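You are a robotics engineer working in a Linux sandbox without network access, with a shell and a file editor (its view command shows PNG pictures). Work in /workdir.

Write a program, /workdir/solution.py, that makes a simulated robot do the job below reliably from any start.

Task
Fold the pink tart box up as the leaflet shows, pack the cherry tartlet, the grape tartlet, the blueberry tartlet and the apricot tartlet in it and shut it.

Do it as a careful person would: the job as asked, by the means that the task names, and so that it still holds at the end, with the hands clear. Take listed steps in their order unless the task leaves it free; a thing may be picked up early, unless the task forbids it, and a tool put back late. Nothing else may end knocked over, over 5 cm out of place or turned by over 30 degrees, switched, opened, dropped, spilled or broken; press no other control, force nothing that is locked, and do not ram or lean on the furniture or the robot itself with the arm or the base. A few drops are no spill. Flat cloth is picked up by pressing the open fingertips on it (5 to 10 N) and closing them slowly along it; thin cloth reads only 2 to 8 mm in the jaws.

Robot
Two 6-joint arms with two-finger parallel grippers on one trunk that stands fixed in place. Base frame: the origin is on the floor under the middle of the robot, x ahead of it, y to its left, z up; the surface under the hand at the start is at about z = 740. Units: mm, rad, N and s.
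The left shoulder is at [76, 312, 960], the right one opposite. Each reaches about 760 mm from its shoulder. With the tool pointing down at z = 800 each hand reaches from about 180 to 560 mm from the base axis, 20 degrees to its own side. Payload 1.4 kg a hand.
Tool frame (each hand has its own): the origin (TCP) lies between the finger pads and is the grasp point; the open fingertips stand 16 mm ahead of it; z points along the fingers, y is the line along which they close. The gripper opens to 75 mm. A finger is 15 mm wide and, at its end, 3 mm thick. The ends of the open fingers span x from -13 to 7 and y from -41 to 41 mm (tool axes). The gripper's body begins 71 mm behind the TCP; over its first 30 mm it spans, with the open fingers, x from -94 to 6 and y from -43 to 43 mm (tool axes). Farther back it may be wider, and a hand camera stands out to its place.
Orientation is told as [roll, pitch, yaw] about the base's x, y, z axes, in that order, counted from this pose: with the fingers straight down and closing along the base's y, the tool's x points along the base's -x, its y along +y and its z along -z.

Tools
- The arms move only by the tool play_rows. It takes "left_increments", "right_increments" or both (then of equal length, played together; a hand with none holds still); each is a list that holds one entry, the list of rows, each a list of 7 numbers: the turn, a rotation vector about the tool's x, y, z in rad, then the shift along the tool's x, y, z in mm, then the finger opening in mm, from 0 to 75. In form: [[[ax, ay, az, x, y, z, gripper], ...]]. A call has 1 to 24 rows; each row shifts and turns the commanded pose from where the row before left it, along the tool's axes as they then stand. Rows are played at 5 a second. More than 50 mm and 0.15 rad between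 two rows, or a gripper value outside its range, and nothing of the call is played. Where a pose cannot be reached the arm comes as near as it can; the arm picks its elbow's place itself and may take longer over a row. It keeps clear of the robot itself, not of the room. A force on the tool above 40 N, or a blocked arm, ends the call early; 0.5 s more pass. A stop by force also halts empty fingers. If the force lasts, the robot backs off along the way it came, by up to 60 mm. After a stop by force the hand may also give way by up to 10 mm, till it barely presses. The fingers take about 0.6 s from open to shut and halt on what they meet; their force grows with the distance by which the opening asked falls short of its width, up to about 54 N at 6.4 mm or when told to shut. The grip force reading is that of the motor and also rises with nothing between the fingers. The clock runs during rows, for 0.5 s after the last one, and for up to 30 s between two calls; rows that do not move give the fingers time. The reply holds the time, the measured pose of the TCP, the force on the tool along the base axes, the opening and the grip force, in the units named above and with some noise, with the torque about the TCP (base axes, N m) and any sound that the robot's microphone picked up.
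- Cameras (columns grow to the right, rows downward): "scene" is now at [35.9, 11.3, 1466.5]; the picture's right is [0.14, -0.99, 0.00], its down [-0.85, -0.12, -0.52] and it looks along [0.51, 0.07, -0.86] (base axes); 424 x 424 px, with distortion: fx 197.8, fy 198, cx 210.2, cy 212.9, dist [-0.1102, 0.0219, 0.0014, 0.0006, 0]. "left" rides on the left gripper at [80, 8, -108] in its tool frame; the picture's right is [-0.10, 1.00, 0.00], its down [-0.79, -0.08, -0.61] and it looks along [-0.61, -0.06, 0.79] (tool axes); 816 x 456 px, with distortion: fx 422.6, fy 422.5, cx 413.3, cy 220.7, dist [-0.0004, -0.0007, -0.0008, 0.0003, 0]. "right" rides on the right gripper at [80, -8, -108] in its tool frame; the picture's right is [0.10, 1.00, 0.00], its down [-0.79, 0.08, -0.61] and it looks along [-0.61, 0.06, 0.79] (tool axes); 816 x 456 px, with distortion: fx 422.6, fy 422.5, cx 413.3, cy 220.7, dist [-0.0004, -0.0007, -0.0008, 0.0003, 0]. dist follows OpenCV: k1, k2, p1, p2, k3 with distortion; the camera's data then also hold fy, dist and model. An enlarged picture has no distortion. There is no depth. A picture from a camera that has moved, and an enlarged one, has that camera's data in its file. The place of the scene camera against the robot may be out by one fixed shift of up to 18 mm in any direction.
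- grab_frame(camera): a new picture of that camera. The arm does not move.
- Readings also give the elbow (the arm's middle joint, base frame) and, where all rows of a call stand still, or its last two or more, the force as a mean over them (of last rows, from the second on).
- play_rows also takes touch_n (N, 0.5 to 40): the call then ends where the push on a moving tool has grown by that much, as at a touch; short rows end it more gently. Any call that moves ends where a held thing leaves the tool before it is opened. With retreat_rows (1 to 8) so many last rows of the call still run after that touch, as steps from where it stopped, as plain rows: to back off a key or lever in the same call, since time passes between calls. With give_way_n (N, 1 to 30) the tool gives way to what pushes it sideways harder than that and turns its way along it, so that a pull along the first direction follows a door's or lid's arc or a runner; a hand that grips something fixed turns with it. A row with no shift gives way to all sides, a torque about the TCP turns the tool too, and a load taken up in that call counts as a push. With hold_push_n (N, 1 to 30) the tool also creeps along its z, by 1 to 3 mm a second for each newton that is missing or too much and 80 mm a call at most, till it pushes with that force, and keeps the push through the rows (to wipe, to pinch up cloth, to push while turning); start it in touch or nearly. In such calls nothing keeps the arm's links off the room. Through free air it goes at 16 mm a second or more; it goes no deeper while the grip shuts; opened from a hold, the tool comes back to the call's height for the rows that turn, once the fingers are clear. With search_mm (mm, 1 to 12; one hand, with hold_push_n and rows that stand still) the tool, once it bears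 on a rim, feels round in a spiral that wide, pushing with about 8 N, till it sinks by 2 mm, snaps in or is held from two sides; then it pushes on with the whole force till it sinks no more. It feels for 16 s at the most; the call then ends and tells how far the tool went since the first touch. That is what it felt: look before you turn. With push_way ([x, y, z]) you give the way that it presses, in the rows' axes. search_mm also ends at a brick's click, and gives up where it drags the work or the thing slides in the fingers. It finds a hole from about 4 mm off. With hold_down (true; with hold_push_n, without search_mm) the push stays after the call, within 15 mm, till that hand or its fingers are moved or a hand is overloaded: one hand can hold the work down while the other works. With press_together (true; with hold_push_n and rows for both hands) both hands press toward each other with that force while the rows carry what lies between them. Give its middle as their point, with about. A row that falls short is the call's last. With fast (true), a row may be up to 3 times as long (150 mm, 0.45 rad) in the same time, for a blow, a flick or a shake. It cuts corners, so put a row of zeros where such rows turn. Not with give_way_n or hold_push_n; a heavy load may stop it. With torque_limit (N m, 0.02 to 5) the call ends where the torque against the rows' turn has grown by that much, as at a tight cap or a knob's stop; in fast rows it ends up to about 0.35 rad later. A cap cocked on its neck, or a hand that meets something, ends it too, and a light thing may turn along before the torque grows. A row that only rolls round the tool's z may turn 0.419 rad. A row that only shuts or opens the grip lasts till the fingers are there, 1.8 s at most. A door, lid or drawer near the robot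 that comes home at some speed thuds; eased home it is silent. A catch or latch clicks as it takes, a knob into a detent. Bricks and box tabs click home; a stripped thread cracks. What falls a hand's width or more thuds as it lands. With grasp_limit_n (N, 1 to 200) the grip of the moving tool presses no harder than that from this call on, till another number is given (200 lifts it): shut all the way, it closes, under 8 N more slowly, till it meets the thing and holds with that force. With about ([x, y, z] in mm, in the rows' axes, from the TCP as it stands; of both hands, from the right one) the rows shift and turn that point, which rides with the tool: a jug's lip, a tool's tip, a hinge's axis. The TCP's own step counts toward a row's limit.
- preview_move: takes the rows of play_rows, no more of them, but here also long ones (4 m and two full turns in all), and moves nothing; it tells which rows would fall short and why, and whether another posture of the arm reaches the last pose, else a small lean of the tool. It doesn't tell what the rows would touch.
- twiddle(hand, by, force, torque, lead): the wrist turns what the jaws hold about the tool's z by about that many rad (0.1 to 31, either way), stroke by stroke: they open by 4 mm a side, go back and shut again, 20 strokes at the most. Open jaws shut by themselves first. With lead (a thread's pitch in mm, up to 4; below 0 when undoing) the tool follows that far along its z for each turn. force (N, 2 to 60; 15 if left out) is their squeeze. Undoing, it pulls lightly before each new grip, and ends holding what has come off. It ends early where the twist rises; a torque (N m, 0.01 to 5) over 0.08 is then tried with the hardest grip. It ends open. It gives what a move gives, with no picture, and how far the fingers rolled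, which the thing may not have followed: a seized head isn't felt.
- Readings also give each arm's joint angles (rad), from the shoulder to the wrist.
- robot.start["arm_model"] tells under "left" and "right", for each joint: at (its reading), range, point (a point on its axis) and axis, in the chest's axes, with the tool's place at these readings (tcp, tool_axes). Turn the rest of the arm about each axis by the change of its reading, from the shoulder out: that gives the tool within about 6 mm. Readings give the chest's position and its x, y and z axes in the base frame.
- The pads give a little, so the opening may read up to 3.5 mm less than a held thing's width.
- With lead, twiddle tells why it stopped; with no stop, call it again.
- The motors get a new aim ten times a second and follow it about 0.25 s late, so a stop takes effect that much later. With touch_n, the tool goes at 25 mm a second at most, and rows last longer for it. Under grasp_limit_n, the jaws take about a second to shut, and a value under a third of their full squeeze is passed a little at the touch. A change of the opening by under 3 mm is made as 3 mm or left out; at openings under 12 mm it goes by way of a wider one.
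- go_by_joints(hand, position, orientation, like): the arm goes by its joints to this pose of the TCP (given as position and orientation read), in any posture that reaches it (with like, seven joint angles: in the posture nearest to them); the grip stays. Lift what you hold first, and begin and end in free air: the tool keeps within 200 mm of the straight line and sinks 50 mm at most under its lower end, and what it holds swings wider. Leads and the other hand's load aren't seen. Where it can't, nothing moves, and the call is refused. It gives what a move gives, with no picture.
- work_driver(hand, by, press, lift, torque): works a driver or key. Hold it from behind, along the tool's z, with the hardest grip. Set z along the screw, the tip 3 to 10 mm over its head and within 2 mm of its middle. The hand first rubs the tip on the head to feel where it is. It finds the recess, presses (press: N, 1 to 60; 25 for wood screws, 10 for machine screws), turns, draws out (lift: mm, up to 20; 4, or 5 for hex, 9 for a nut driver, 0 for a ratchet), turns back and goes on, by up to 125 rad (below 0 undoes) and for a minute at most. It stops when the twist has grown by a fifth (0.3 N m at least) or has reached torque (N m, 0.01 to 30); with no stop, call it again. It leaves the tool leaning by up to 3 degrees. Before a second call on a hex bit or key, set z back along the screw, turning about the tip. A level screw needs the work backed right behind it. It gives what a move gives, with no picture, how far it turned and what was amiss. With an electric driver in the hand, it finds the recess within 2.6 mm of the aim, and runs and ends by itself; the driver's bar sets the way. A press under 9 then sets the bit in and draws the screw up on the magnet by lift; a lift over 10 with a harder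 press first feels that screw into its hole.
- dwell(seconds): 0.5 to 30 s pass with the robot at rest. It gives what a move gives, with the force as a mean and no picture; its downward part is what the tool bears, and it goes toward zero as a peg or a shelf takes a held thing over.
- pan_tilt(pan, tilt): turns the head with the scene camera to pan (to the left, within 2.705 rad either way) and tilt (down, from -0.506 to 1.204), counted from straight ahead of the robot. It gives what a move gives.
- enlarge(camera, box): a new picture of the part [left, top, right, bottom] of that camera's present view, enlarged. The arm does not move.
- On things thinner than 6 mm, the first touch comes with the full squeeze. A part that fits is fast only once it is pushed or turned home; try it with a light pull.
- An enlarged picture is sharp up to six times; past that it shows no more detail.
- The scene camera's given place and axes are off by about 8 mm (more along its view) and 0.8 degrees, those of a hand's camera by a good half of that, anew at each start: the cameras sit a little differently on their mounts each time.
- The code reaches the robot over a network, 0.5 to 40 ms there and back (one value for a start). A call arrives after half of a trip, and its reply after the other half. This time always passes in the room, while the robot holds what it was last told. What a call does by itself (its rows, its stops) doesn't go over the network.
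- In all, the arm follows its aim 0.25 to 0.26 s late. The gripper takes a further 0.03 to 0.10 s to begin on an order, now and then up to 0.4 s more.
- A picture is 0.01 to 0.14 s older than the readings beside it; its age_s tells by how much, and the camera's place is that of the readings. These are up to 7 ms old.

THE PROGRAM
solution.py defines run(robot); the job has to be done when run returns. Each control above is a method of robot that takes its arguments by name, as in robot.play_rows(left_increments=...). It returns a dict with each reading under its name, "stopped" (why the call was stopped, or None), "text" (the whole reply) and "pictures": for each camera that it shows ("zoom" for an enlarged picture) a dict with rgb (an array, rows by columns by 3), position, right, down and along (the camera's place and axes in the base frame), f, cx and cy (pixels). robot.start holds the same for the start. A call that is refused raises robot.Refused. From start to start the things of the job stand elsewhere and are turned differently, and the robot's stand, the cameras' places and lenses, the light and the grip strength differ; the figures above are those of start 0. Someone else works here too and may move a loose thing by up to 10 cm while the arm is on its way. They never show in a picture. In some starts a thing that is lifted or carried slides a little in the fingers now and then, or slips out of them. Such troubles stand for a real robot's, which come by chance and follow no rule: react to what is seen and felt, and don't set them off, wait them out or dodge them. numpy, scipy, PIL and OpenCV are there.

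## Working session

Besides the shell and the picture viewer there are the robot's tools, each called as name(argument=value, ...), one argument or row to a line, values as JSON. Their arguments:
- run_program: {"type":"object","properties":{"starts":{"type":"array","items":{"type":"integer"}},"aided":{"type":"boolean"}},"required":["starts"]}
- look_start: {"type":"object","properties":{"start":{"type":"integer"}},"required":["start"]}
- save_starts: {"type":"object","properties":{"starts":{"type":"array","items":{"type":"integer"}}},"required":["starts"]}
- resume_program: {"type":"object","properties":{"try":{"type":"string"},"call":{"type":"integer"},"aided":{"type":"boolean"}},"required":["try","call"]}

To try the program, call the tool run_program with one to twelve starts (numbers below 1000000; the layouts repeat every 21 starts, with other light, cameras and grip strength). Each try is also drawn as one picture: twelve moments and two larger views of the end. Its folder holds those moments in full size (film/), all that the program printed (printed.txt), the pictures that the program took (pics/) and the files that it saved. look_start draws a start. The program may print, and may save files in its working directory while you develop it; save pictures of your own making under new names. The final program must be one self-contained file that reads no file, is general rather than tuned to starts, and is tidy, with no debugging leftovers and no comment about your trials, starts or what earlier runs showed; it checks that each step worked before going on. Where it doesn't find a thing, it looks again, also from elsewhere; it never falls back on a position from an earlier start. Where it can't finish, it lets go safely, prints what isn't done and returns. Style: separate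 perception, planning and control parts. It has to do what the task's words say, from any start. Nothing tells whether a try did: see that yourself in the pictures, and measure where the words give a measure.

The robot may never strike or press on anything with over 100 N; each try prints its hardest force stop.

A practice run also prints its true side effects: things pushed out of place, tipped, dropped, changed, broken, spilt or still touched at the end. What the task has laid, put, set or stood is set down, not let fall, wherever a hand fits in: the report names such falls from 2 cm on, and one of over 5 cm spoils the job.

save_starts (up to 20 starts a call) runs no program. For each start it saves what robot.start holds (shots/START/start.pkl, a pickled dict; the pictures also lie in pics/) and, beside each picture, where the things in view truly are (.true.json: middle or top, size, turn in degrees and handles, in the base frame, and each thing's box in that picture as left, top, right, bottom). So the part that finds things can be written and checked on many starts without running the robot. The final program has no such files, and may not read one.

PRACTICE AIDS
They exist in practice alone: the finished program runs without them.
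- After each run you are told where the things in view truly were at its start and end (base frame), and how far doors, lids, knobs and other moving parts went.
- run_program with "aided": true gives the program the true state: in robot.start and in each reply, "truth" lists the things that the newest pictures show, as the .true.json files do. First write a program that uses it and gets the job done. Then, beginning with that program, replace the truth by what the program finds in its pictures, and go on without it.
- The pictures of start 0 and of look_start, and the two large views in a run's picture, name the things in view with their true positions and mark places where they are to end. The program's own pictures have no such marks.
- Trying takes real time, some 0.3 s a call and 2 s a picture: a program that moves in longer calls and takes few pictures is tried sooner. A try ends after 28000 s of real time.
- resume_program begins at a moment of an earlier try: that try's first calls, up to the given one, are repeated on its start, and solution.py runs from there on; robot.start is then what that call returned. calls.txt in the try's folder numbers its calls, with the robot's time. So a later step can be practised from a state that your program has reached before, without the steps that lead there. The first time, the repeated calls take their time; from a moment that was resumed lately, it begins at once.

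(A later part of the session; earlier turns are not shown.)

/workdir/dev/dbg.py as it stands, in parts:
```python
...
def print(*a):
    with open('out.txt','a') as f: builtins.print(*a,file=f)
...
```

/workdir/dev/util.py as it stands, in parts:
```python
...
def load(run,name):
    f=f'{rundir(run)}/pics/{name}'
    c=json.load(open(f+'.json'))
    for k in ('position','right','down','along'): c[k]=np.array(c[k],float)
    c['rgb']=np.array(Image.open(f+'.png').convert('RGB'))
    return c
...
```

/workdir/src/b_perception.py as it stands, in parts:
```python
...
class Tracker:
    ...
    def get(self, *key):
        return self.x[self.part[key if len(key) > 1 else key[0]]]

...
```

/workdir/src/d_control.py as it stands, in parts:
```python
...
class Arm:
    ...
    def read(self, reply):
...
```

```bash
cd /workdir; for d in runs/087_*; do echo "### $d $(grep -c . $d/out.txt)"; grep -hE "Trying|Moving|Carrying|Packing|Folding|FAILED|not heard" $d/out.txt | cut -c1-200; grep -hE "^  set" $d/out.txt | sed -E 's/.*inbox//' | tr '\n' ' '; echo; grep -h "^slope" $d/out.txt | tr '\n' ' '; grep -hE "^  held" $d/out.txt | awk '{printf "%s/%s ",$2,$3}'; echo; grep -hE "look#" $d/out.txt | awk '$0~/!/ || $3<0.62' | cut -c1-110; done
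```

```text
### runs/087_start112 503
[31. 26. 13.] tilt0 [-31.  28.  13.] tilt0 [-35. -40.  13.] tilt0 [ 31. -35.  13.] tilt0 
slope 0.223 True 47.5/2.3 47.6/2.4 47.1/2.2 48.4/2.3 
  look#147 r 1.00 54 err(7,-0,-0) NFE=-0/-42! NBE=0/-42!
  look#202 l 0.91 150 err(4,-1,-0) NBE=-43/-5!
  look#305 h 0.99 281 err(5,-1,0) front=89/90 rim=94/80! inner=94/99 FBE=-4/-5 NBE=-18/-17 score
  look#307 r 1.00 48 err(5,-1,0) rim=90/80! inner=90/99!
  look#519 l 0.56 38c err(6,2,-0) 
  look#659 l 0.76 61c err(5,-1,1) lid=78/81 flap=105/91! score
### runs/087_start126 510
[27. 31. 13.] tilt0 [-29.  27.  13.] tilt0 [-31. -36.  13.] tilt0 [ 36. -36.  13.] tilt0 
slope -0.035 True 47.5/2.2 47.2/2.3 47.7/2.5 43.3/3.1 
  look#142 r 1.00 54 err(2,-3,-1) NFE=-0/-43! NBE=0/-43!
  look#193 l 0.89 145 err(-3,-4,-0) NBE=-43/-5!
  look#280 h 0.98 273 err(-1,-5,-1) front=90/90 rim=90/80! inner=90/99! FBE=-5/-6 NBE=-17/-16 score
  look#282 r 1.00 50 err(-1,-5,-1) rim=90/80! inner=90/99!
  look#364 r 0.76 50c err(-7,-6,1) flap=62/53! NW=21/0! score
  look#377 r 0.91 59 err(-3,-6,-1) flap=56/50! NW=22/19 score
  look#512 l 0.55 36c err(2,-4,-0) 
  look#635 l 0.59 51c err(-1,-5,1) lid=64/71!
  look#641 l 0.93 83 err(-2,-4,-1) lid=84/92! flap=105/88! score
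### runs/087_start127 527
[29. 24. 13.] tilt0 [-31.  25.  13.] tilt0 [-34.37 -36.61  13.  ] tilt0 [ 21.35 -19.63  13.  ] tilt0 [ 37.13 -31.72  13.  ] tilt0 
slope -0.026 True 48.5/1.7 47.5/2.4 46.4/3.2 46.5/2.8 47.3/2.5 
  look#158 r 1.00 57 err(5,0,-0) NFE=-0/-43! NBE=0/-42!
  look#209 l 0.88 152 err(0,-2,-0) NBE=-41/-5!
  look#309 h 0.98 264 err(2,-2,0) front=89/90 rim=90/80! inner=90/99! FBE=-3/-4 NBE=-17/-16 score
  look#311 r 1.00 50 err(2,-2,0) rim=90/80! inner=90/99!
  look#669 l 0.62 78c err(2,-1,1) lid=67/73! flap=103/98
  look#675 l 0.99 85 err(3,-1,0) lid=92/92 flap=53/88! score
### runs/087_start129 510
[31. 21. 13.] tilt0 [-32.  26.  13.] tilt0 [-33. -31.  13.] tilt0 [ 31. -34.  13.] tilt0 
slope 0.224 True 42.9/4.8 46.8/1.9 47.6/2.3 44.9/4.0 
  look#143 r 1.00 30 err(-1,-0,-0) NFE=-0/-43! NBE=0/-43!
  look#200 l 0.86 120c err(-4,-2,0) NBE=-43/-5!
  look#288 h 0.99 270 err(-3,-3,-0) front=89/90 rim=90/80! inner=90/99! FBE=-6/-7 NBE=-19/-18 score
  look#290 r 1.00 49 err(-3,-3,-0) rim=90/80! inner=90/99!
  look#650 l 0.82 64c err(-3,-2,0) lid=77/80 flap=105/91! score
### runs/087_start130 535
[28.63 21.5  13.  ] tilt0 [-29.47  26.49  13.  ] tilt0 [-32.33 -38.57  13.  ] tilt0 [ 39.69 -39.31  13.  ] tilt0 
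slope 0.108 True 47.8/2.8 47.6/2.6 47.3/1.7 47.6/2.2 
  look#150 r 1.00 55 err(13,6,-0) NFE=-0/-44! NBE=0/-44!
  look#191 r 0.00 0 err(9,4,1) 
  look#247 l 0.88 142c err(7,4,0) NBE=-44/-5!
  look#336 h 1.00 270 err(10,4,0) front=89/90 rim=90/80! inner=90/99! FBE=-4/-5 NBE=-19/-18 score
  look#338 r 1.00 49 err(10,4,0) rim=90/80! inner=90/99!
  look#685 l 0.62 62c err(7,3,-0) lid=65/71! flap=103/98
  look#690 l 0.91 91 err(7,4,-0) lid=83/94! flap=105/86! score
### runs/087_start131 493
[29. 25. 13.] tilt0 [-40.  28.  13.] tilt0 [-30. -37.  13.] tilt0 [ 33. -35.  13.] tilt0 
slope -0.007 True 47.4/1.6 47.4/1.6 47.4/1.6 46.2/2.6 
  look#145 r 0.98 55 err(9,2,-1) NFE=-0/-43! NBE=0/-43!
  look#198 l 0.87 128c err(7,1,-0) NBE=-43/-5!
  look#288 h 0.97 264 err(8,0,0) front=90/90 rim=90/81! inner=90/98! FBE=-4/-5 NBE=-17/-17 score
  look#290 r 1.00 52 err(8,1,-0) rim=90/81! inner=90/98!
  look#625 l 0.95 77 err(9,1,-0) lid=92/92 flap=105/88! score
### runs/087_start132 555
[29.56 25.52 13.  ] tilt0 [-33.5   28.42  13.  ] tilt0 [-36.45 -31.64  13.  ] tilt0 [ 35.73 -41.38  13.  ] tilt0 
slope 0.216 True 46.4/3.2 46.4/2.8 47.4/2.2 47.4/2.3 
  look#149 r 1.00 58 err(0,8,0) NS=93/62!
  look#206 r 1.00 51 err(-1,9,-1) NFE=-1/-43! NBE=-1/-43!
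  look#261 l 0.89 131 err(-3,7,1) NBE=-43/-5!
  look#355 h 0.98 280 err(-1,7,0) front=89/90 rim=90/80! inner=90/99! FBE=-6/-6 NBE=-18/-17 score
  look#357 r 0.98 50 err(-1,7,0) rim=90/80! inner=90/99!
  look#709 l 0.84 65c err(-2,8,-0) lid=81/84 flap=105/92! score
### runs/087_start135 500
[33.52 27.59 13.  ] tilt0 [-35.5   28.38  13.  ] tilt0 [-31.33 -38.55  13.  ] tilt0 [ 30.59 -33.47  13.  ] tilt0 
slope 0.240 False 47.6/2.0 47.2/2.3 47.6/2.5 47.6/2.3 
  look#139 r 1.00 57 err(-3,4,0) NFE=-0/-43! NBE=0/-43!
  look#196 l 0.88 134 err(-6,1,1) NBE=-43/-5!
  look#292 h 0.97 273 err(-4,2,0) front=89/90 rim=90/81! inner=90/98! FBE=-4/-5 NBE=-18/-17 score
  look#294 r 1.00 48 err(-4,2,0) rim=90/81! inner=90/98!
  look#632 l 0.82 71c err(-4,3,0) lid=81/84 flap=105/92! score
### runs/087_start136 477
[29.61 22.52 13.  ] tilt0 [-33.5   28.42  13.  ] tilt0 [-29.35 -37.52  13.  ] tilt0 [ 37.68 -38.35  13.  ] tilt0 
slope 0.081 True 47.7/2.4 47.4/1.9 47.5/2.1 47.0/2.3 
  look#130 r 1.00 58 err(8,6,0) NFE=-0/-43! NBE=0/-44!
  look#182 l 0.88 131c err(5,5,1) NBE=-44/-5!
  look#274 h 0.97 266 err(6,5,0) front=90/90 rim=90/80! inner=90/99! FBE=-4/-4 NBE=-18/-17 score
  look#276 r 1.00 52 err(6,5,0) rim=90/80! inner=90/99!
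  look#618 l 0.94 90 err(6,4,0) lid=84/94! flap=105/85! score
### runs/087_start138 518
[30. 22. 13.] tilt0 [-31.  29.  13.] tilt0 [-29.33 -38.52  13.  ] tilt0 [ 36.66 -37.37  13.  ] tilt0 
slope 0.221 True 47.6/2.3 46.5/2.4 47.6/2.4 47.6/2.7 
  look#65 r 0.96 112 err(2,5,0) NS=87/78! score
  look#67 r 0.83 107c err(3,6,0) NS=86/78!
  look#74 r 0.85 127c err(4,8,1) FS=6/6 NS=86/78! score
  look#81 r 0.84 119c err(4,7,1) FS=9/9 NS=87/77! score
  look#88 r 0.80 86c err(3,8,1) FS=15/18 NS=87/77! score
  look#95 r 0.73 66c err(4,8,1) FS=25/25 NS=87/77! score
  look#102 r 0.71 64c err(4,10,0) FS=31/31 NS=85/77! score
  look#146 r 1.00 59 err(8,8,0) NFE=-0/-44! NBE=0/-44!
  look#237 l 0.89 136 err(3,7,0) NBE=-41/-5!
  look#323 h 0.97 267 err(6,8,1) front=89/90 rim=90/80! inner=90/99! FBE=-4/-4 NBE=-21/-20 score
  look#325 r 0.81 42c err(6,8,1) rim=90/80! inner=90/99!
  look#414 r 0.83 68c err(3,6,0) NW=83/37! score
  look#421 r 0.90 70 err(3,6,0) NW=79/57! score
  look#668 l 0.80 64c err(6,10,0) lid=77/81 flap=105/91! score
### runs/087_start141 491
[29. 21. 13.] tilt0 [-30.  26.  13.] tilt0 [-33. -38.  13.] tilt0 [ 35. -39.  13.] tilt0 
slope 0.216 True 47.5/2.6 47.7/3.2 46.8/3.7 47.5/2.1 
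  look#143 r 1.00 61 err(10,-2,0) NFE=-0/-44! NBE=0/-44!
  look#199 l 0.90 143 err(8,-3,0) NBE=-44/-5!
  look#299 h 0.98 265 err(9,-2,0) front=90/90 rim=90/81! inner=90/98! FBE=-4/-4 NBE=-18/-17 score
  look#301 r 0.98 51 err(8,-2,0) rim=90/81! inner=90/98!
  look#640 l 0.82 66c err(8,-1,-0) lid=81/84 flap=105/91! score
### runs/087_start144 492
[28. 27. 13.] tilt0 [-35.  30.  13.] tilt0 [-37. -33.  13.] tilt0 [ 37. -36.  13.] tilt0 
slope 0.215 True 47.5/2.1 46.4/3.1 48.3/1.6 48.5/1.8 
  look#139 r 1.00 53 err(3,-0,-0) NFE=-0/-42! NBE=0/-42!
  look#192 l 0.88 147c err(-0,-2,-1) NBE=-42/-5!
  look#285 h 0.98 265 err(3,-2,0) front=89/90 rim=90/80! inner=90/99! FBE=-4/-4 NBE=-17/-17 score
  look#287 r 0.98 49 err(3,-2,0) rim=90/80! inner=90/99!
  look#575 l 0.61 141c err(8,-5,-0) 
  look#628 l 0.81 64c err(0,-2,-1) lid=77/80 flap=105/91! NBE=86/90 score
```

View /workdir/runs/087_start135/film.png

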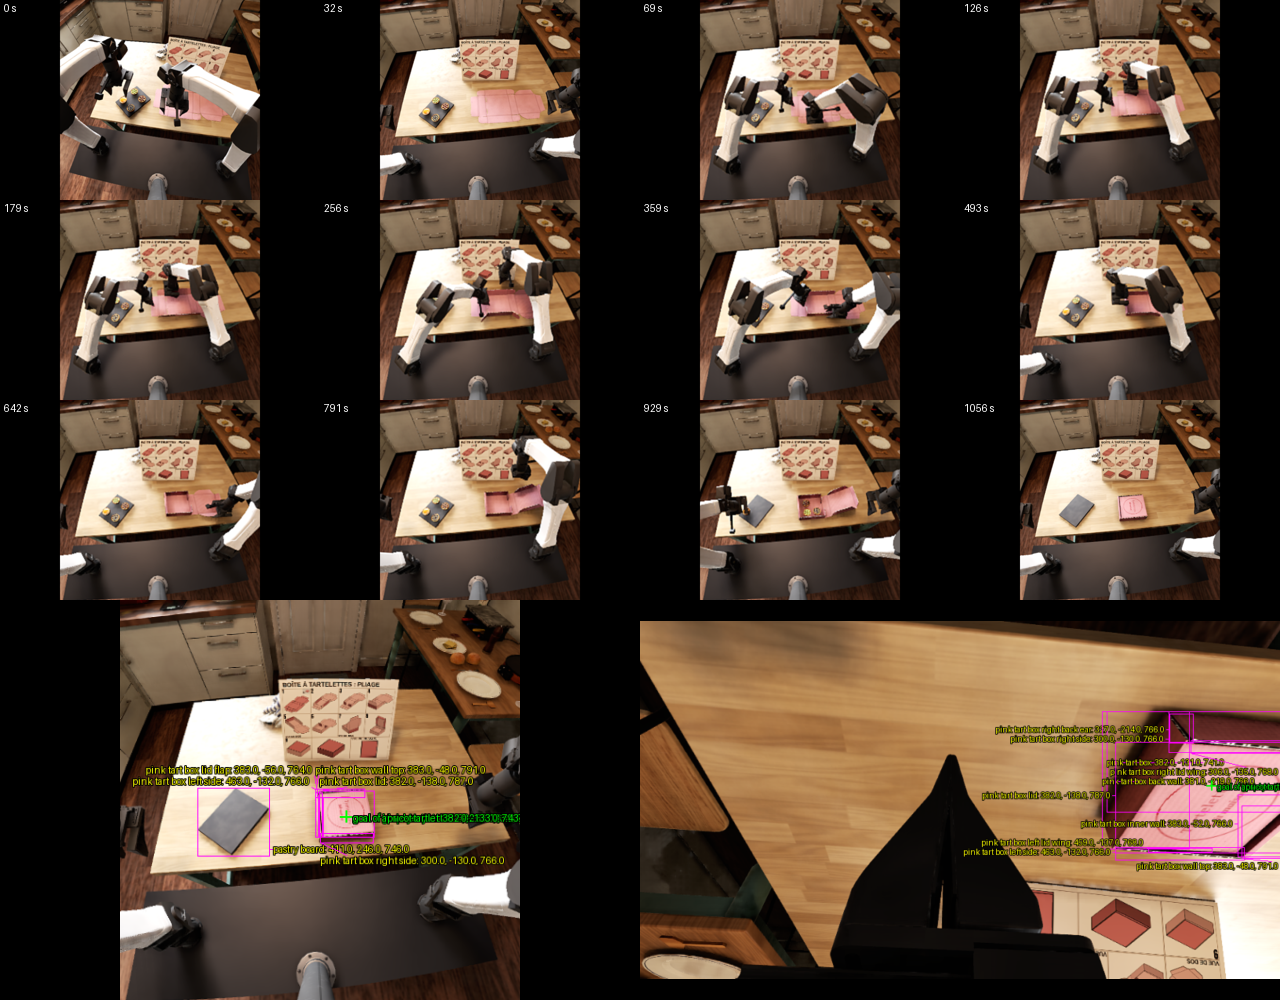

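```bash
cd /workdir && python3 - <<'EOF'
import pickle,glob
for d in sorted(glob.glob('runs/08[5-7]_*')):
    L=pickle.load(open(d+'/log.pkl','rb')); last=None
    for n,(c,k,r) in enumerate(L,1):
        for t in r.get('truth') or []:
            if t['name']=='pastry board':
                v=(*t['centre'][:2],t['yaw'])
                if last and max(abs(a-b) for a,b in zip(v,last[1]))>1.1: print(d,last,'->',n,v)
                last=(n,v)
EOF
cat src/[a-z]_*.py > tmp/final.py; python3 - <<'EOF'
import ast,collections,re
s=open('/workdir/tmp/final.py').read(); t=ast.parse(s)
loads=collections.Counter()
for n in ast.walk(t):
    if isinstance(n,ast.Name) and isinstance(n.ctx,ast.Load): loads[n.id]+=1
    if isinstance(n,ast.Attribute) and isinstance(n.ctx,ast.Load): loads[n.attr]+=1
for n in ast.walk(t):
    if isinstance(n,(ast.FunctionDef,ast.ClassDef)) and not loads[n.name] and not n.name.startswith('__'): print('unused def',n.name)
    if isinstance(n,ast.Attribute) and isinstance(n.ctx,ast.Store) and not loads[n.attr]: print('unused attr',n.attr)
for n in t.body:
    if isinstance(n,ast.Assign):
        for x in ast.walk(n):
            if isinstance(x,ast.Name) and isinstance(x.ctx,ast.Store) and not loads[x.id]: print('unused const',x.id)
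for f in ast.walk(t):
    if isinstance(f,ast.FunctionDef):
        L={x.id for x in ast.walk(f) if isinstance(x,ast.Name) and isinstance(x.ctx,ast.Load)}
        S={x.id for x in ast.walk(f) if isinstance(x,ast.Name) and isinstance(x.ctx,ast.Store)}|{a.arg for a in f.args.args}
        u=S-L-{'_','self'}
        if u: print('unused local',f.name,u)
ls=s.split('\n'); print(len(ls),'lines;',[sum(len(l)>k for l in ls) for k in (100,120,130,140,150)])
EOF
python3 -c "import black" 2>&1; python3 -c "import yapf" 2>&1;  python3 -c "import autopep8" 2>&1
```

```text
runs/085_start96 (567, (573.0, 200.0, 96.0)) -> 568 (573.0, 198.0, 96.0)
runs/087_start135 (560, (407.0, 248.0, 53.0)) -> 561 (410.0, 246.0, 52.0)
unused def run
unused const HEIGHT
2320 lines; [285, 89, 37, 14, 4]
Traceback (most recent call last):
  File "<string>", line 1, in <module>
    import black
ModuleNotFoundError: No module named 'black'
Traceback (most recent call last):
  File "<string>", line 1, in <module>
    import yapf
ModuleNotFoundError: No module named 'yapf'
Traceback (most recent call last):
  File "<string>", line 1, in <module>
    import autopep8
ModuleNotFoundError: No module named 'autopep8'
```

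```bash
cd /workdir && awk '/^#55[0-9]|^#56[0-4]|tarts#5[56]|grasp|held/' runs/087_start135/out.txt | cut -c1-220 | head -40; python3 - <<'EOF'
import pickle
L=pickle.load(open('/workdir/runs/087_start135/log.pkl','rb'))
for n in range(555,565):
    c,k,r=L[n-1]; print(n,c,r.get('left_position'),r.get('left_opening'),r.get('left_contact_force'),[(t['name'][:6],t['centre']) for t in r.get('truth') or [] if 'tartlet' in t['name'] or 'board' in t['name']])
EOF
```

```text
  grasp cherry [ 0.24 -0.32 -1.44]
  held 47.6 2.0 [421.0, 183.0, 762.0] inbox[ 27.57 311.53  22.  ] tilt0
  grasp grape [ 0.08 -0.11 -0.64]
  held 47.2 2.3 [473.0, 251.0, 762.0] inbox[ 78.37 380.43  22.  ] tilt0
  grasp blueberry [ 0.32 -0.2  -1.75]
  held 47.6 2.5 [341.0, 244.0, 762.0] inbox[-53.49 371.12  22.  ] tilt0
#551 set_down_tartlet l[9 -19 70][-64 -6 71] e[-1 2 -3] F[5 -7 1] g74/0 | 
  tarts#552 l b[ 352 -161  766]e[-4  5  4]
  grasp apricot [ 0.48  0.05 -0.76]
  tarts#554 l a[400 320 765]e[ 6  8 -6]
#555 lower_to l[18 409 34][13 484 35] e[2 2 -0] F[-4 -1 2] g74/0 | 
  tarts#558 l a[396 318 768]e[ 2  6 -3]
#559 lower_to l[11 408 15][6 482 15] e[-2 3 1] F[-2 0 11] g74/0 | 
  held 47.6 2.3 [398.0, 313.0, 762.0] inbox[  2.3  441.11  22.  ] tilt0
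#564 carry_tartlet l[16 421 52][12 468 53] e[4 2 2] F[-0 -0 -4] g47/1 | 
555 play_rows [406.6, 317.5, 789.1] 74.5 [-4.0, -0.8, 1.7] [('cherry', [422.0, -101.0, 753.0]), ('grape ', [353.0, -99.0, 753.0]), ('bluebe', [356.0, -166.0, 753.0]), ('aprico', [394.0, 312.0, 762.0]), ('pastry', [407.0, 248.0, 746.0])]
556 play_rows [406.5, 315.4, 789.4] 74.5 [4.3, 0.0, -1.4] [('cherry', [422.0, -101.0, 753.0]), ('grape ', [353.0, -99.0, 753.0]), ('bluebe', [356.0, -166.0, 753.0]), ('aprico', [394.0, 312.0, 762.0]), ('pastry', [407.0, 248.0, 746.0])]
557 play_rows [405.5, 315.1, 789.8] 74.5 [4.0, 1.7, -2.6] [('cherry', [422.0, -101.0, 753.0]), ('grape ', [353.0, -99.0, 753.0]), ('bluebe', [356.0, -166.0, 753.0]), ('aprico', [394.0, 312.0, 762.0]), ('pastry', [407.0, 248.0, 746.0])]
558 grab_frame None None None [('cherry', [422.0, -101.0, 753.0]), ('grape ', [353.0, -99.0, 753.0]), ('bluebe', [356.0, -166.0, 753.0]), ('aprico', [394.0, 312.0, 762.0]), ('pastry', [407.0, 248.0, 746.0])]
559 play_rows [399.0, 314.9, 768.9] 74.2 [-2.2, 0.2, 10.7] [('cherry', [422.0, -101.0, 753.0]), ('grape ', [353.0, -99.0, 753.0]), ('bluebe', [356.0, -166.0, 753.0]), ('aprico', [394.0, 312.0, 762.0]), ('pastry', [407.0, 248.0, 746.0])]
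560 play_rows [399.2, 314.5, 768.9] 74.2 [-2.7, 2.6, 11.6] [('cherry', [422.0, -101.0, 753.0]), ('grape ', [353.0, -99.0, 753.0]), ('bluebe', [356.0, -166.0, 753.0]), ('aprico', [394.0, 312.0, 762.0]), ('pastry', [407.0, 248.0, 746.0])]
561 play_rows [402.8, 312.3, 769.0] 74.5 [-1.6, 2.1, 5.3] [('cherry', [422.0, -101.0, 753.0]), ('grape ', [353.0, -99.0, 753.0]), ('bluebe', [356.0, -166.0, 753.0]), ('aprico', [397.0, 310.0, 762.0]), ('pastry', [410.0, 246.0, 746.0])]
562 play_rows [404.6, 312.1, 769.1] 58.4 [-1.4, 1.9, 5.9] [('cherry', [422.0, -101.0, 753.0]), ('grape ', [353.0, -99.0, 753.0]), ('bluebe', [356.0, -166.0, 753.0]), ('aprico', [397.0, 310.0, 762.0]), ('pastry', [411.0, 246.0, 746.0])]
563 play_rows [405.9, 312.2, 769.2] 47.6 [-1.3, 1.2, 4.2] [('cherry', [422.0, -101.0, 753.0]), ('grape ', [353.0, -99.0, 753.0]), ('bluebe', [356.0, -166.0, 753.0]), ('aprico', [398.0, 313.0, 762.0]), ('pastry', [411.0, 246.0, 746.0])]
564 play_rows [404.6, 314.6, 807.8] 47.2 [-0.3, -0.5, -3.5] [('cherry', [422.0, -101.0, 753.0]), ('grape ', [353.0, -99.0, 753.0]), ('bluebe', [356.0, -166.0, 753.0]), ('aprico', [395.0, 313.0, 798.0]), ('pastry', [411.0, 246.0, 746.0])]
```

```bash
cd /workdir && for f in src/[a-z]_*.py; do awk -v f=$(basename $f | cut -c1) 'length>120{printf "%s%d|%s\n", f, NR, $0}' $f; done
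```

```text
b11|    return [{crease: angle for (creases, _, _), angle in zip(ranges, choice) for crease in creases} for choice in choices]
b86|            ends = [panel.pivot[:2] + panel.axis[:2] * ((end - panel.pivot[:2]) @ panel.axis[:2]) for end in panel.outline[[0, -1]]]
b99|        planes += [(*normal, 0, limit, not (np.abs(middles @ normal - limit) < 0.5).any()) for normal, limit in zip(panel.normals, panel.limits)]
b129|    """Of the wanted edge points, those at which pink meets something else: index, place, direction, and the way out of the pink."""
b139|    index, points, along, across, crease, depth = (values[shown] for values in (index, points, along, across, crease, depth))
b143|                           first_hits(placed, eye, np.vstack([points + way * across for way in (-wide, -near, near, wide)])))
b182|        images.append(np.maximum(red, green * (1 + 0.3 * np.clip((red - 240) / 13, 0, 1))) - 2 * green + UNCLIPPED[rgb[..., 2]])
b202|        finger = [(7, 0, 15), (-8, 0, 15), (7, 3, 15), (-8, 3, 15), (7, 0, -62), (7, 27, -62), (-70, 0, -62), (-70, 27, -62)]
b238|    views = [np.float32(sample(card_odds(camera.rgb, pink, blocked), pixels) * camera.shows(pixels)) for pink in pinkness(camera.rgb)]
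b244|            cv2.fillConvexPoly(shape, cv2.convexHull(np.round((shadow[:, :2] - near) / scale + half).astype(np.int32)[:, ::-1]), 1)
b247|            _, score, _, (column, row) = cv2.minMaxLoc(cv2.matchTemplate(view, shape / shape.sum() - ring / ring.sum(), cv2.TM_CCORR))
b275|    around = np.array([mean(np.maximum(crust, 0.8 * (1 - shown)), (sector == k) & (abs(radius - 33) < 2.5)) for k in range(8)])
b276|    roundness = np.sort(rims - around, 0)[3:6].mean(0) - np.maximum(0.7 - np.sort(rims, 0)[1], 0) - (mean(shown, radius < 24) < 0.8)
b278|    filling, ring = (np.dstack([mean(red - green, where), mean(green - blue, where)]) for where in (radius < 15, abs(radius - 23.5) < 2.5))
b280|    odd = np.array([np.linalg.norm((looks - usual) / spread, axis=2) for usual, spread in zip(FILLINGS, FILLING_SPREADS)])
b319|            step = np.linalg.solve(np.diag(doubt ** -2.0) + pull.T @ (pull * weights[:, None]), pull.T @ (weights * miss) - change / doubt ** 2)
b333|        spreads = {"head": [12] * 3 + [0.012] * 3, "box": [20, 20, 0.1, 0.0005, 0.0005, 0.05], "creases": [0.002] * len(HINGES)}
b384|        return pose(turn(error[3:]) @ axes((-0.609, -0.06 * s, 0.791), (-0.097 * s, 0.995, 0)), vec(80, 8 * s, -108) + error[:3])
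b429|        """Iterated, robust update.  measure(reach) gives rows of (jacobian, miss, spread, weight).  Returns which rows fit."""
b456|            jacobian[:, self.part[hand, "mount"]] = -np.hstack([pull, cross(points, pull)]) @ rigid_twists(camera.pose[:3, 3]).T
b478|            inner, outer = (camera.project(apply(turned, (points + way * outward)[few]) + shifts[:, None]) for way in (-2.5, 2.5))
b480|            scores = (gains * camera.shows(inner) * (1 - sample(blocked, outer, 0))).sum(1) - 0.1 * np.linalg.norm(shifts, axis=1)
b481|            found.append((scores.max() - 20 * abs(twist), twist, *(apply(turned, self.box()[:3, 3]) + shifts[scores.argmax()])))
b491|        odds = card_odds(camera.rgb, pink, blocked | paint_shapes(camera, [(corners, 0) for corners in outlines(poses, names[~moved])]))
b494|            area = odds[paint_shapes(camera, [(corners, 0) for corners in outlines(poses, names[moved])]) > 0].sum() * scale ** 2
b496|            drop = find_drops(pink, pixels, normals, 0.8 + 0.9 * camera.focal[0] / depth, blocked)[1] if len(index) else depth
b510|            index, points, pixels, normals, slopes, depth = self.edges_in_view(camera, poses, blocked, ~moved_by(ignore))
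b516|            creases = np.array([hinge_twist(apply(poses[name], PANELS[name].pivot), poses[name][:3, :3] @ PANELS[name].axis)
b533|        """Like see_box, but first each scan's best setting is taken for its creases, after a coarse search if asked for."""
c82|            tilt, lever = np.arctan2(edge[1], edge[0]) - np.arcsin((height - 2 * (angle - rest)) / np.linalg.norm(edge)), width
c94|        if chosen[-1][1] - row[1] > 3.1 and row[2] - chosen[-1][2] > 0.1 or row[2] - chosen[-1][2] > 0.3 or row is rows[-1]:
c118|        return Step(self.tool(tilt, opening, x, z), opening if grip is None else grip, outwards * self.frame[:3, 0] - press * EZ, speed, rows,
c174|            [*(step(angle) for angle in np.linspace(bend, back, 5)[1:-1]), last, Step(pose(position=EZ * 50) @ last.tool)])
c190|    """Steps in which the shut fingers come in under the inner wall's end and lift the front wall by it; the card curls a little."""
c212|        opening = min(outside[outside[:, 2] < 0, 1].max(initial=30 * (wall < 1.5)) + np.interp(bend, (1.5, 2), (5, 2)), 60)
c221|    steps = [step(*stage) for stage in np.array([np.interp(np.arange(0, 7.1, 0.5), range(8), column) for column in stages.T]).T]
c231|        state = {**angles, "back": angles["back"] + share * (back - angles["back"]), "lid": angles["lid"] + share * (lid - angles["lid"])}
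c240|    """Steps in which the shut fingers push the lid near its end: first the back wall goes home, then the lid comes down.
c244|    stages = np.array([(0, 0, 150, 0.6), (1.25, 0.1, 146, 0.7), (1.58, 0.3, 132, 0.7), (1.58, 0.75, 118, 0.6), (1.56, 1.2, 104, 0.5)])
c247|    for back, lid, lever, lean in np.array([np.interp(np.arange(0, 4.1, 0.2), range(5), column) for column in stages.T]).T:
c262|    """Pairs of steps: first the backs of the left fingers bend the flap in, then they guide it while the right ones take the lid down."""
c272|    bending = [(left(edge(flap)[1], max(edge(max(flap, rest))[2] - 1, 82), 4 * max(flap - rest, 0)), on_lid(box, angles, rise, lever, 1.5 + (flap > rest)))
c275|                     for y, lower, force in ((71, 0.35, 6), (72.5, 0.28, 9), (74.5, 0.21, 10), (77.5, 0.16, 11), (81, 0.13, 11))]
c282|HAND_HULL = HAND_CAMERA + [(102, y, -145) for y in (-15, 31)] + [(x, y, z) for x in (-94, 0) for y in (-82, 82) for z in (-95, -110)]
c313|    return min(walls + [distance(np.linalg.norm(points[:, :2] - rim[:2], axis=1) - TART_RADIUS, points[:, 2] - rim[2]) for rim in rims])
d89|            rows.append([*rotation.tolist(), *(shift @ before[:3, :3] @ turn(k * rotation)).tolist(), float(np.clip(opening, 0, WIDEST))])
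d180|        return [*after, *((first + share * (q - first), np.zeros(6), grip if opening is None else opening) for share in shares)]
d183|        """Postures that have the fingertips that far above where they are at q; the hand turns where a joint runs out."""
d187|                q = np.clip(self.tracker.solve(hand, pose(tool[:3, :3], tip - tool[:3, :3] @ TIP), q)[0], chain.low + RESERVE, chain.high - 0.08)
d197|            self.play({hand: [(q, arm.push * max(0.0, 1 - height / 6), opening) for q, height in zip(postures, heights)]}, grasp_limit_n=200)
d204|        self.play({hand: [(q, np.zeros(6), arm.grip) for q in self.rise_of(hand, arm.q, -np.linspace(0, way, int(way / 6) + 2))]})
d222|        """Play the hands' tracks together.  free tells that they touch nothing; trimmed hands go on making up for their load.
d239|                due[hand] = np.clip(arm.command_for(q, push, track[min(k + 1, len(track) - 1)][0]), arm.chain.low + 0.02, arm.chain.high - 0.02), opening
d246|            reply = self.call("play_rows", **{f"{hand}_increments": [rows[hand][first:first + 24]] for hand in rows}, **options)
d277|        if self.call("play_rows", **{f"{hand}_increments": [[[0.0] * 6 + [opening]] * rows]}, grasp_limit_n=force)["stopped"]:
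d305|                if all(np.linalg.norm(apply(self.tool(hand), TIP) - apply(step.tool, TIP)) < within for hand, step in zip(HANDS, pair)):
e7|PARKED = {hand: pose(turn([0, -0.1, 0]) @ POINTING_DOWN, (230, s * 430, 950)) for hand, s in (("left", 1), ("right", -1))}
e14|    ((265, 240, 990), -0.05, 0), ((330, 180, 980), -0.05, -0.2), ((400, 150, 930), 0, -0.3), ((380, 330, 960), 0, 0), ((330, 40, 900), 0, -0.7))]
e51|                ("lock the front wall", self.lock_front, lambda: self.rim_pressed and self.tracker.is_locked(), AT_FRONT),
e53|                ("fold the lid's flap and wings", self.fold_wings, lambda: above(0.88, "flap") and above(1.5, *WINGS), AT_WINGS),
e122|            if self.eyes.find_box() and self.eyes.look_from_head(-70, 300, view[2]) > 0.4 and self.eyes.look_from_head(*view) > 0.55:
e158|                        Step(first, push=4 * unit(way) - 9 * EZ), Step(last, push=5 * unit(way) - 9 * EZ, speed=70, rows=2))
e192|        pinch = max(pinches, key=lambda pinch: min(room(pinch.tool(0, WIDEST, -22, 78)), room(pinch.tool(0.45, 55, -32, 3))))
e195|                 and (tilt < 0.47 or self.arms["right"].effort(self.motion.posture("right", step.tool), step.push) < 1.12)]
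e207|        motion.move("right", pinch.step(-0.05, opening, -11, 14, speed=60), pinch.step(-0.06, opening, -11, 2, speed=20),
e209|        motion.move("right", pinch.step(-0.06, width + 6, -8, press=press, moment=-0.3, grip=0, rows=8), grasp_limit_n=19)
e213|                        pinch.step(-0.06, width - 2, x, press=21, moment=-0.3, grip=width - 6, rows=3), grasp_limit_n=25)
e215|        motion.move("right", self.eased(pinch, top, opening, x, 4, 22, grip=opening - 12, rows=round(top / 0.125)), grasp_limit_n=19)
e235|        motion.move("right", pinch.step(LEVEL, WIDEST - 5, -foot, press=press, grip=WIDEST - 22, rows=6), grasp_limit_n=force)
e240|            steps.append(self.eased(pinch, tilt, max(gap, least), x + 4 * tilt, press=press + 3 * tilt, grip=max(gap - 12, least), rows=rows))
e254|                                          moment=crease_moment(crease, angle, rest) * (1 + foot * np.cos(angle) / lever))
e255|                               for (tilt, gap, angle, lever), grip in zip(rows[1:], in_steps([row[1] for row in rows[1:]], WIDEST))),
e268|        return [pinch.step(tilt, WIDEST, x, 6, rows=2), pinch.step(tilt, WIDEST, x + 3, 16), pinch.step(0, WIDEST, x + 3, 70, speed=120)]
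e274|                         pinch.step(tilt / 2, WIDEST, x, press=press, rows=3), *self.ascent(pinch, tilt / 2, x), grasp_limit_n=200)
e277|        """Bend a panel in stages until it rests at about the wanted angle.  A loose box is drawn back when it has strayed."""
e283|            self.motion.travel("right", Pinch(self.tracker.panels(), crease, along, side).tool(0, WIDEST, -22, 78), WIDEST)
e458|                motion.move(hand, Step(motion.tool(hand), push=-10 * EZ, rows=2), *[Step(at_height(9), push=-(18 + 2 * attempt) * EZ, rows=3)] * 2)
e518|        steps = self.look_at_start("right", lambda: plan_carry(self.tracker.box(), self.tracker.angles(), 1.35, 0.2), 60)
e542|        """Note the tartlets that a camera shows within a span of a place; those at their places in the box, in its axes."""
e556|            return any(kind in self.see_tartlets("head", middle, span) for middle, span in ((vec(430, 240, TABLE), 300), (box[:3, 3], 220)))
e578|            if all(map(clears_trunk, tools)) and all(q is not None and chain.margin(q) > 0.12 and q[2] > 0.45 for q in postures):
e583|        """The hand's lean, and its headings when it takes a tartlet and when it sets it down; None if there is no way."""
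e594|        """Where a tartlet goes next, and with which grasp: to its place in the box, or first to where another one stood."""
e598|        free = [spot for spot in self.vacated if not self.is_in_box(spot) and all(np.linalg.norm(spot - rim) > 65 for rim in self.loose.values())]
e620|            if not seen or np.linalg.norm(self.loose[kind][:2] - expected[:2]) > within or not clears_trunk(at_tartlet(self.loose[kind] + 6 * EX, lean, heading)):
e644|                    Step(pose(position=EZ * 4) @ blend(hover, pose(lifted[:3, :3], (*lifted[:2, 3], hover[2, 3])), min(130 / way, 1))), Step(hover, speed=80))
e755|        """Take the lid down while the left fingers guide its flap.  Returns whether it came down without thrusting them aside."""
e784|            motion.move("right", on_lid(self.tracker.box(), self.tracker.angles(), self.lid_rise(lever) if down else rise, lever, 3 if down else 1))
e797|        motion.move("right", Step(self.shifted(steps[-1].tool, 3 * EZ), rows=3), Step(self.shifted(steps[-1].tool, vec(0, -90, 110))))
```

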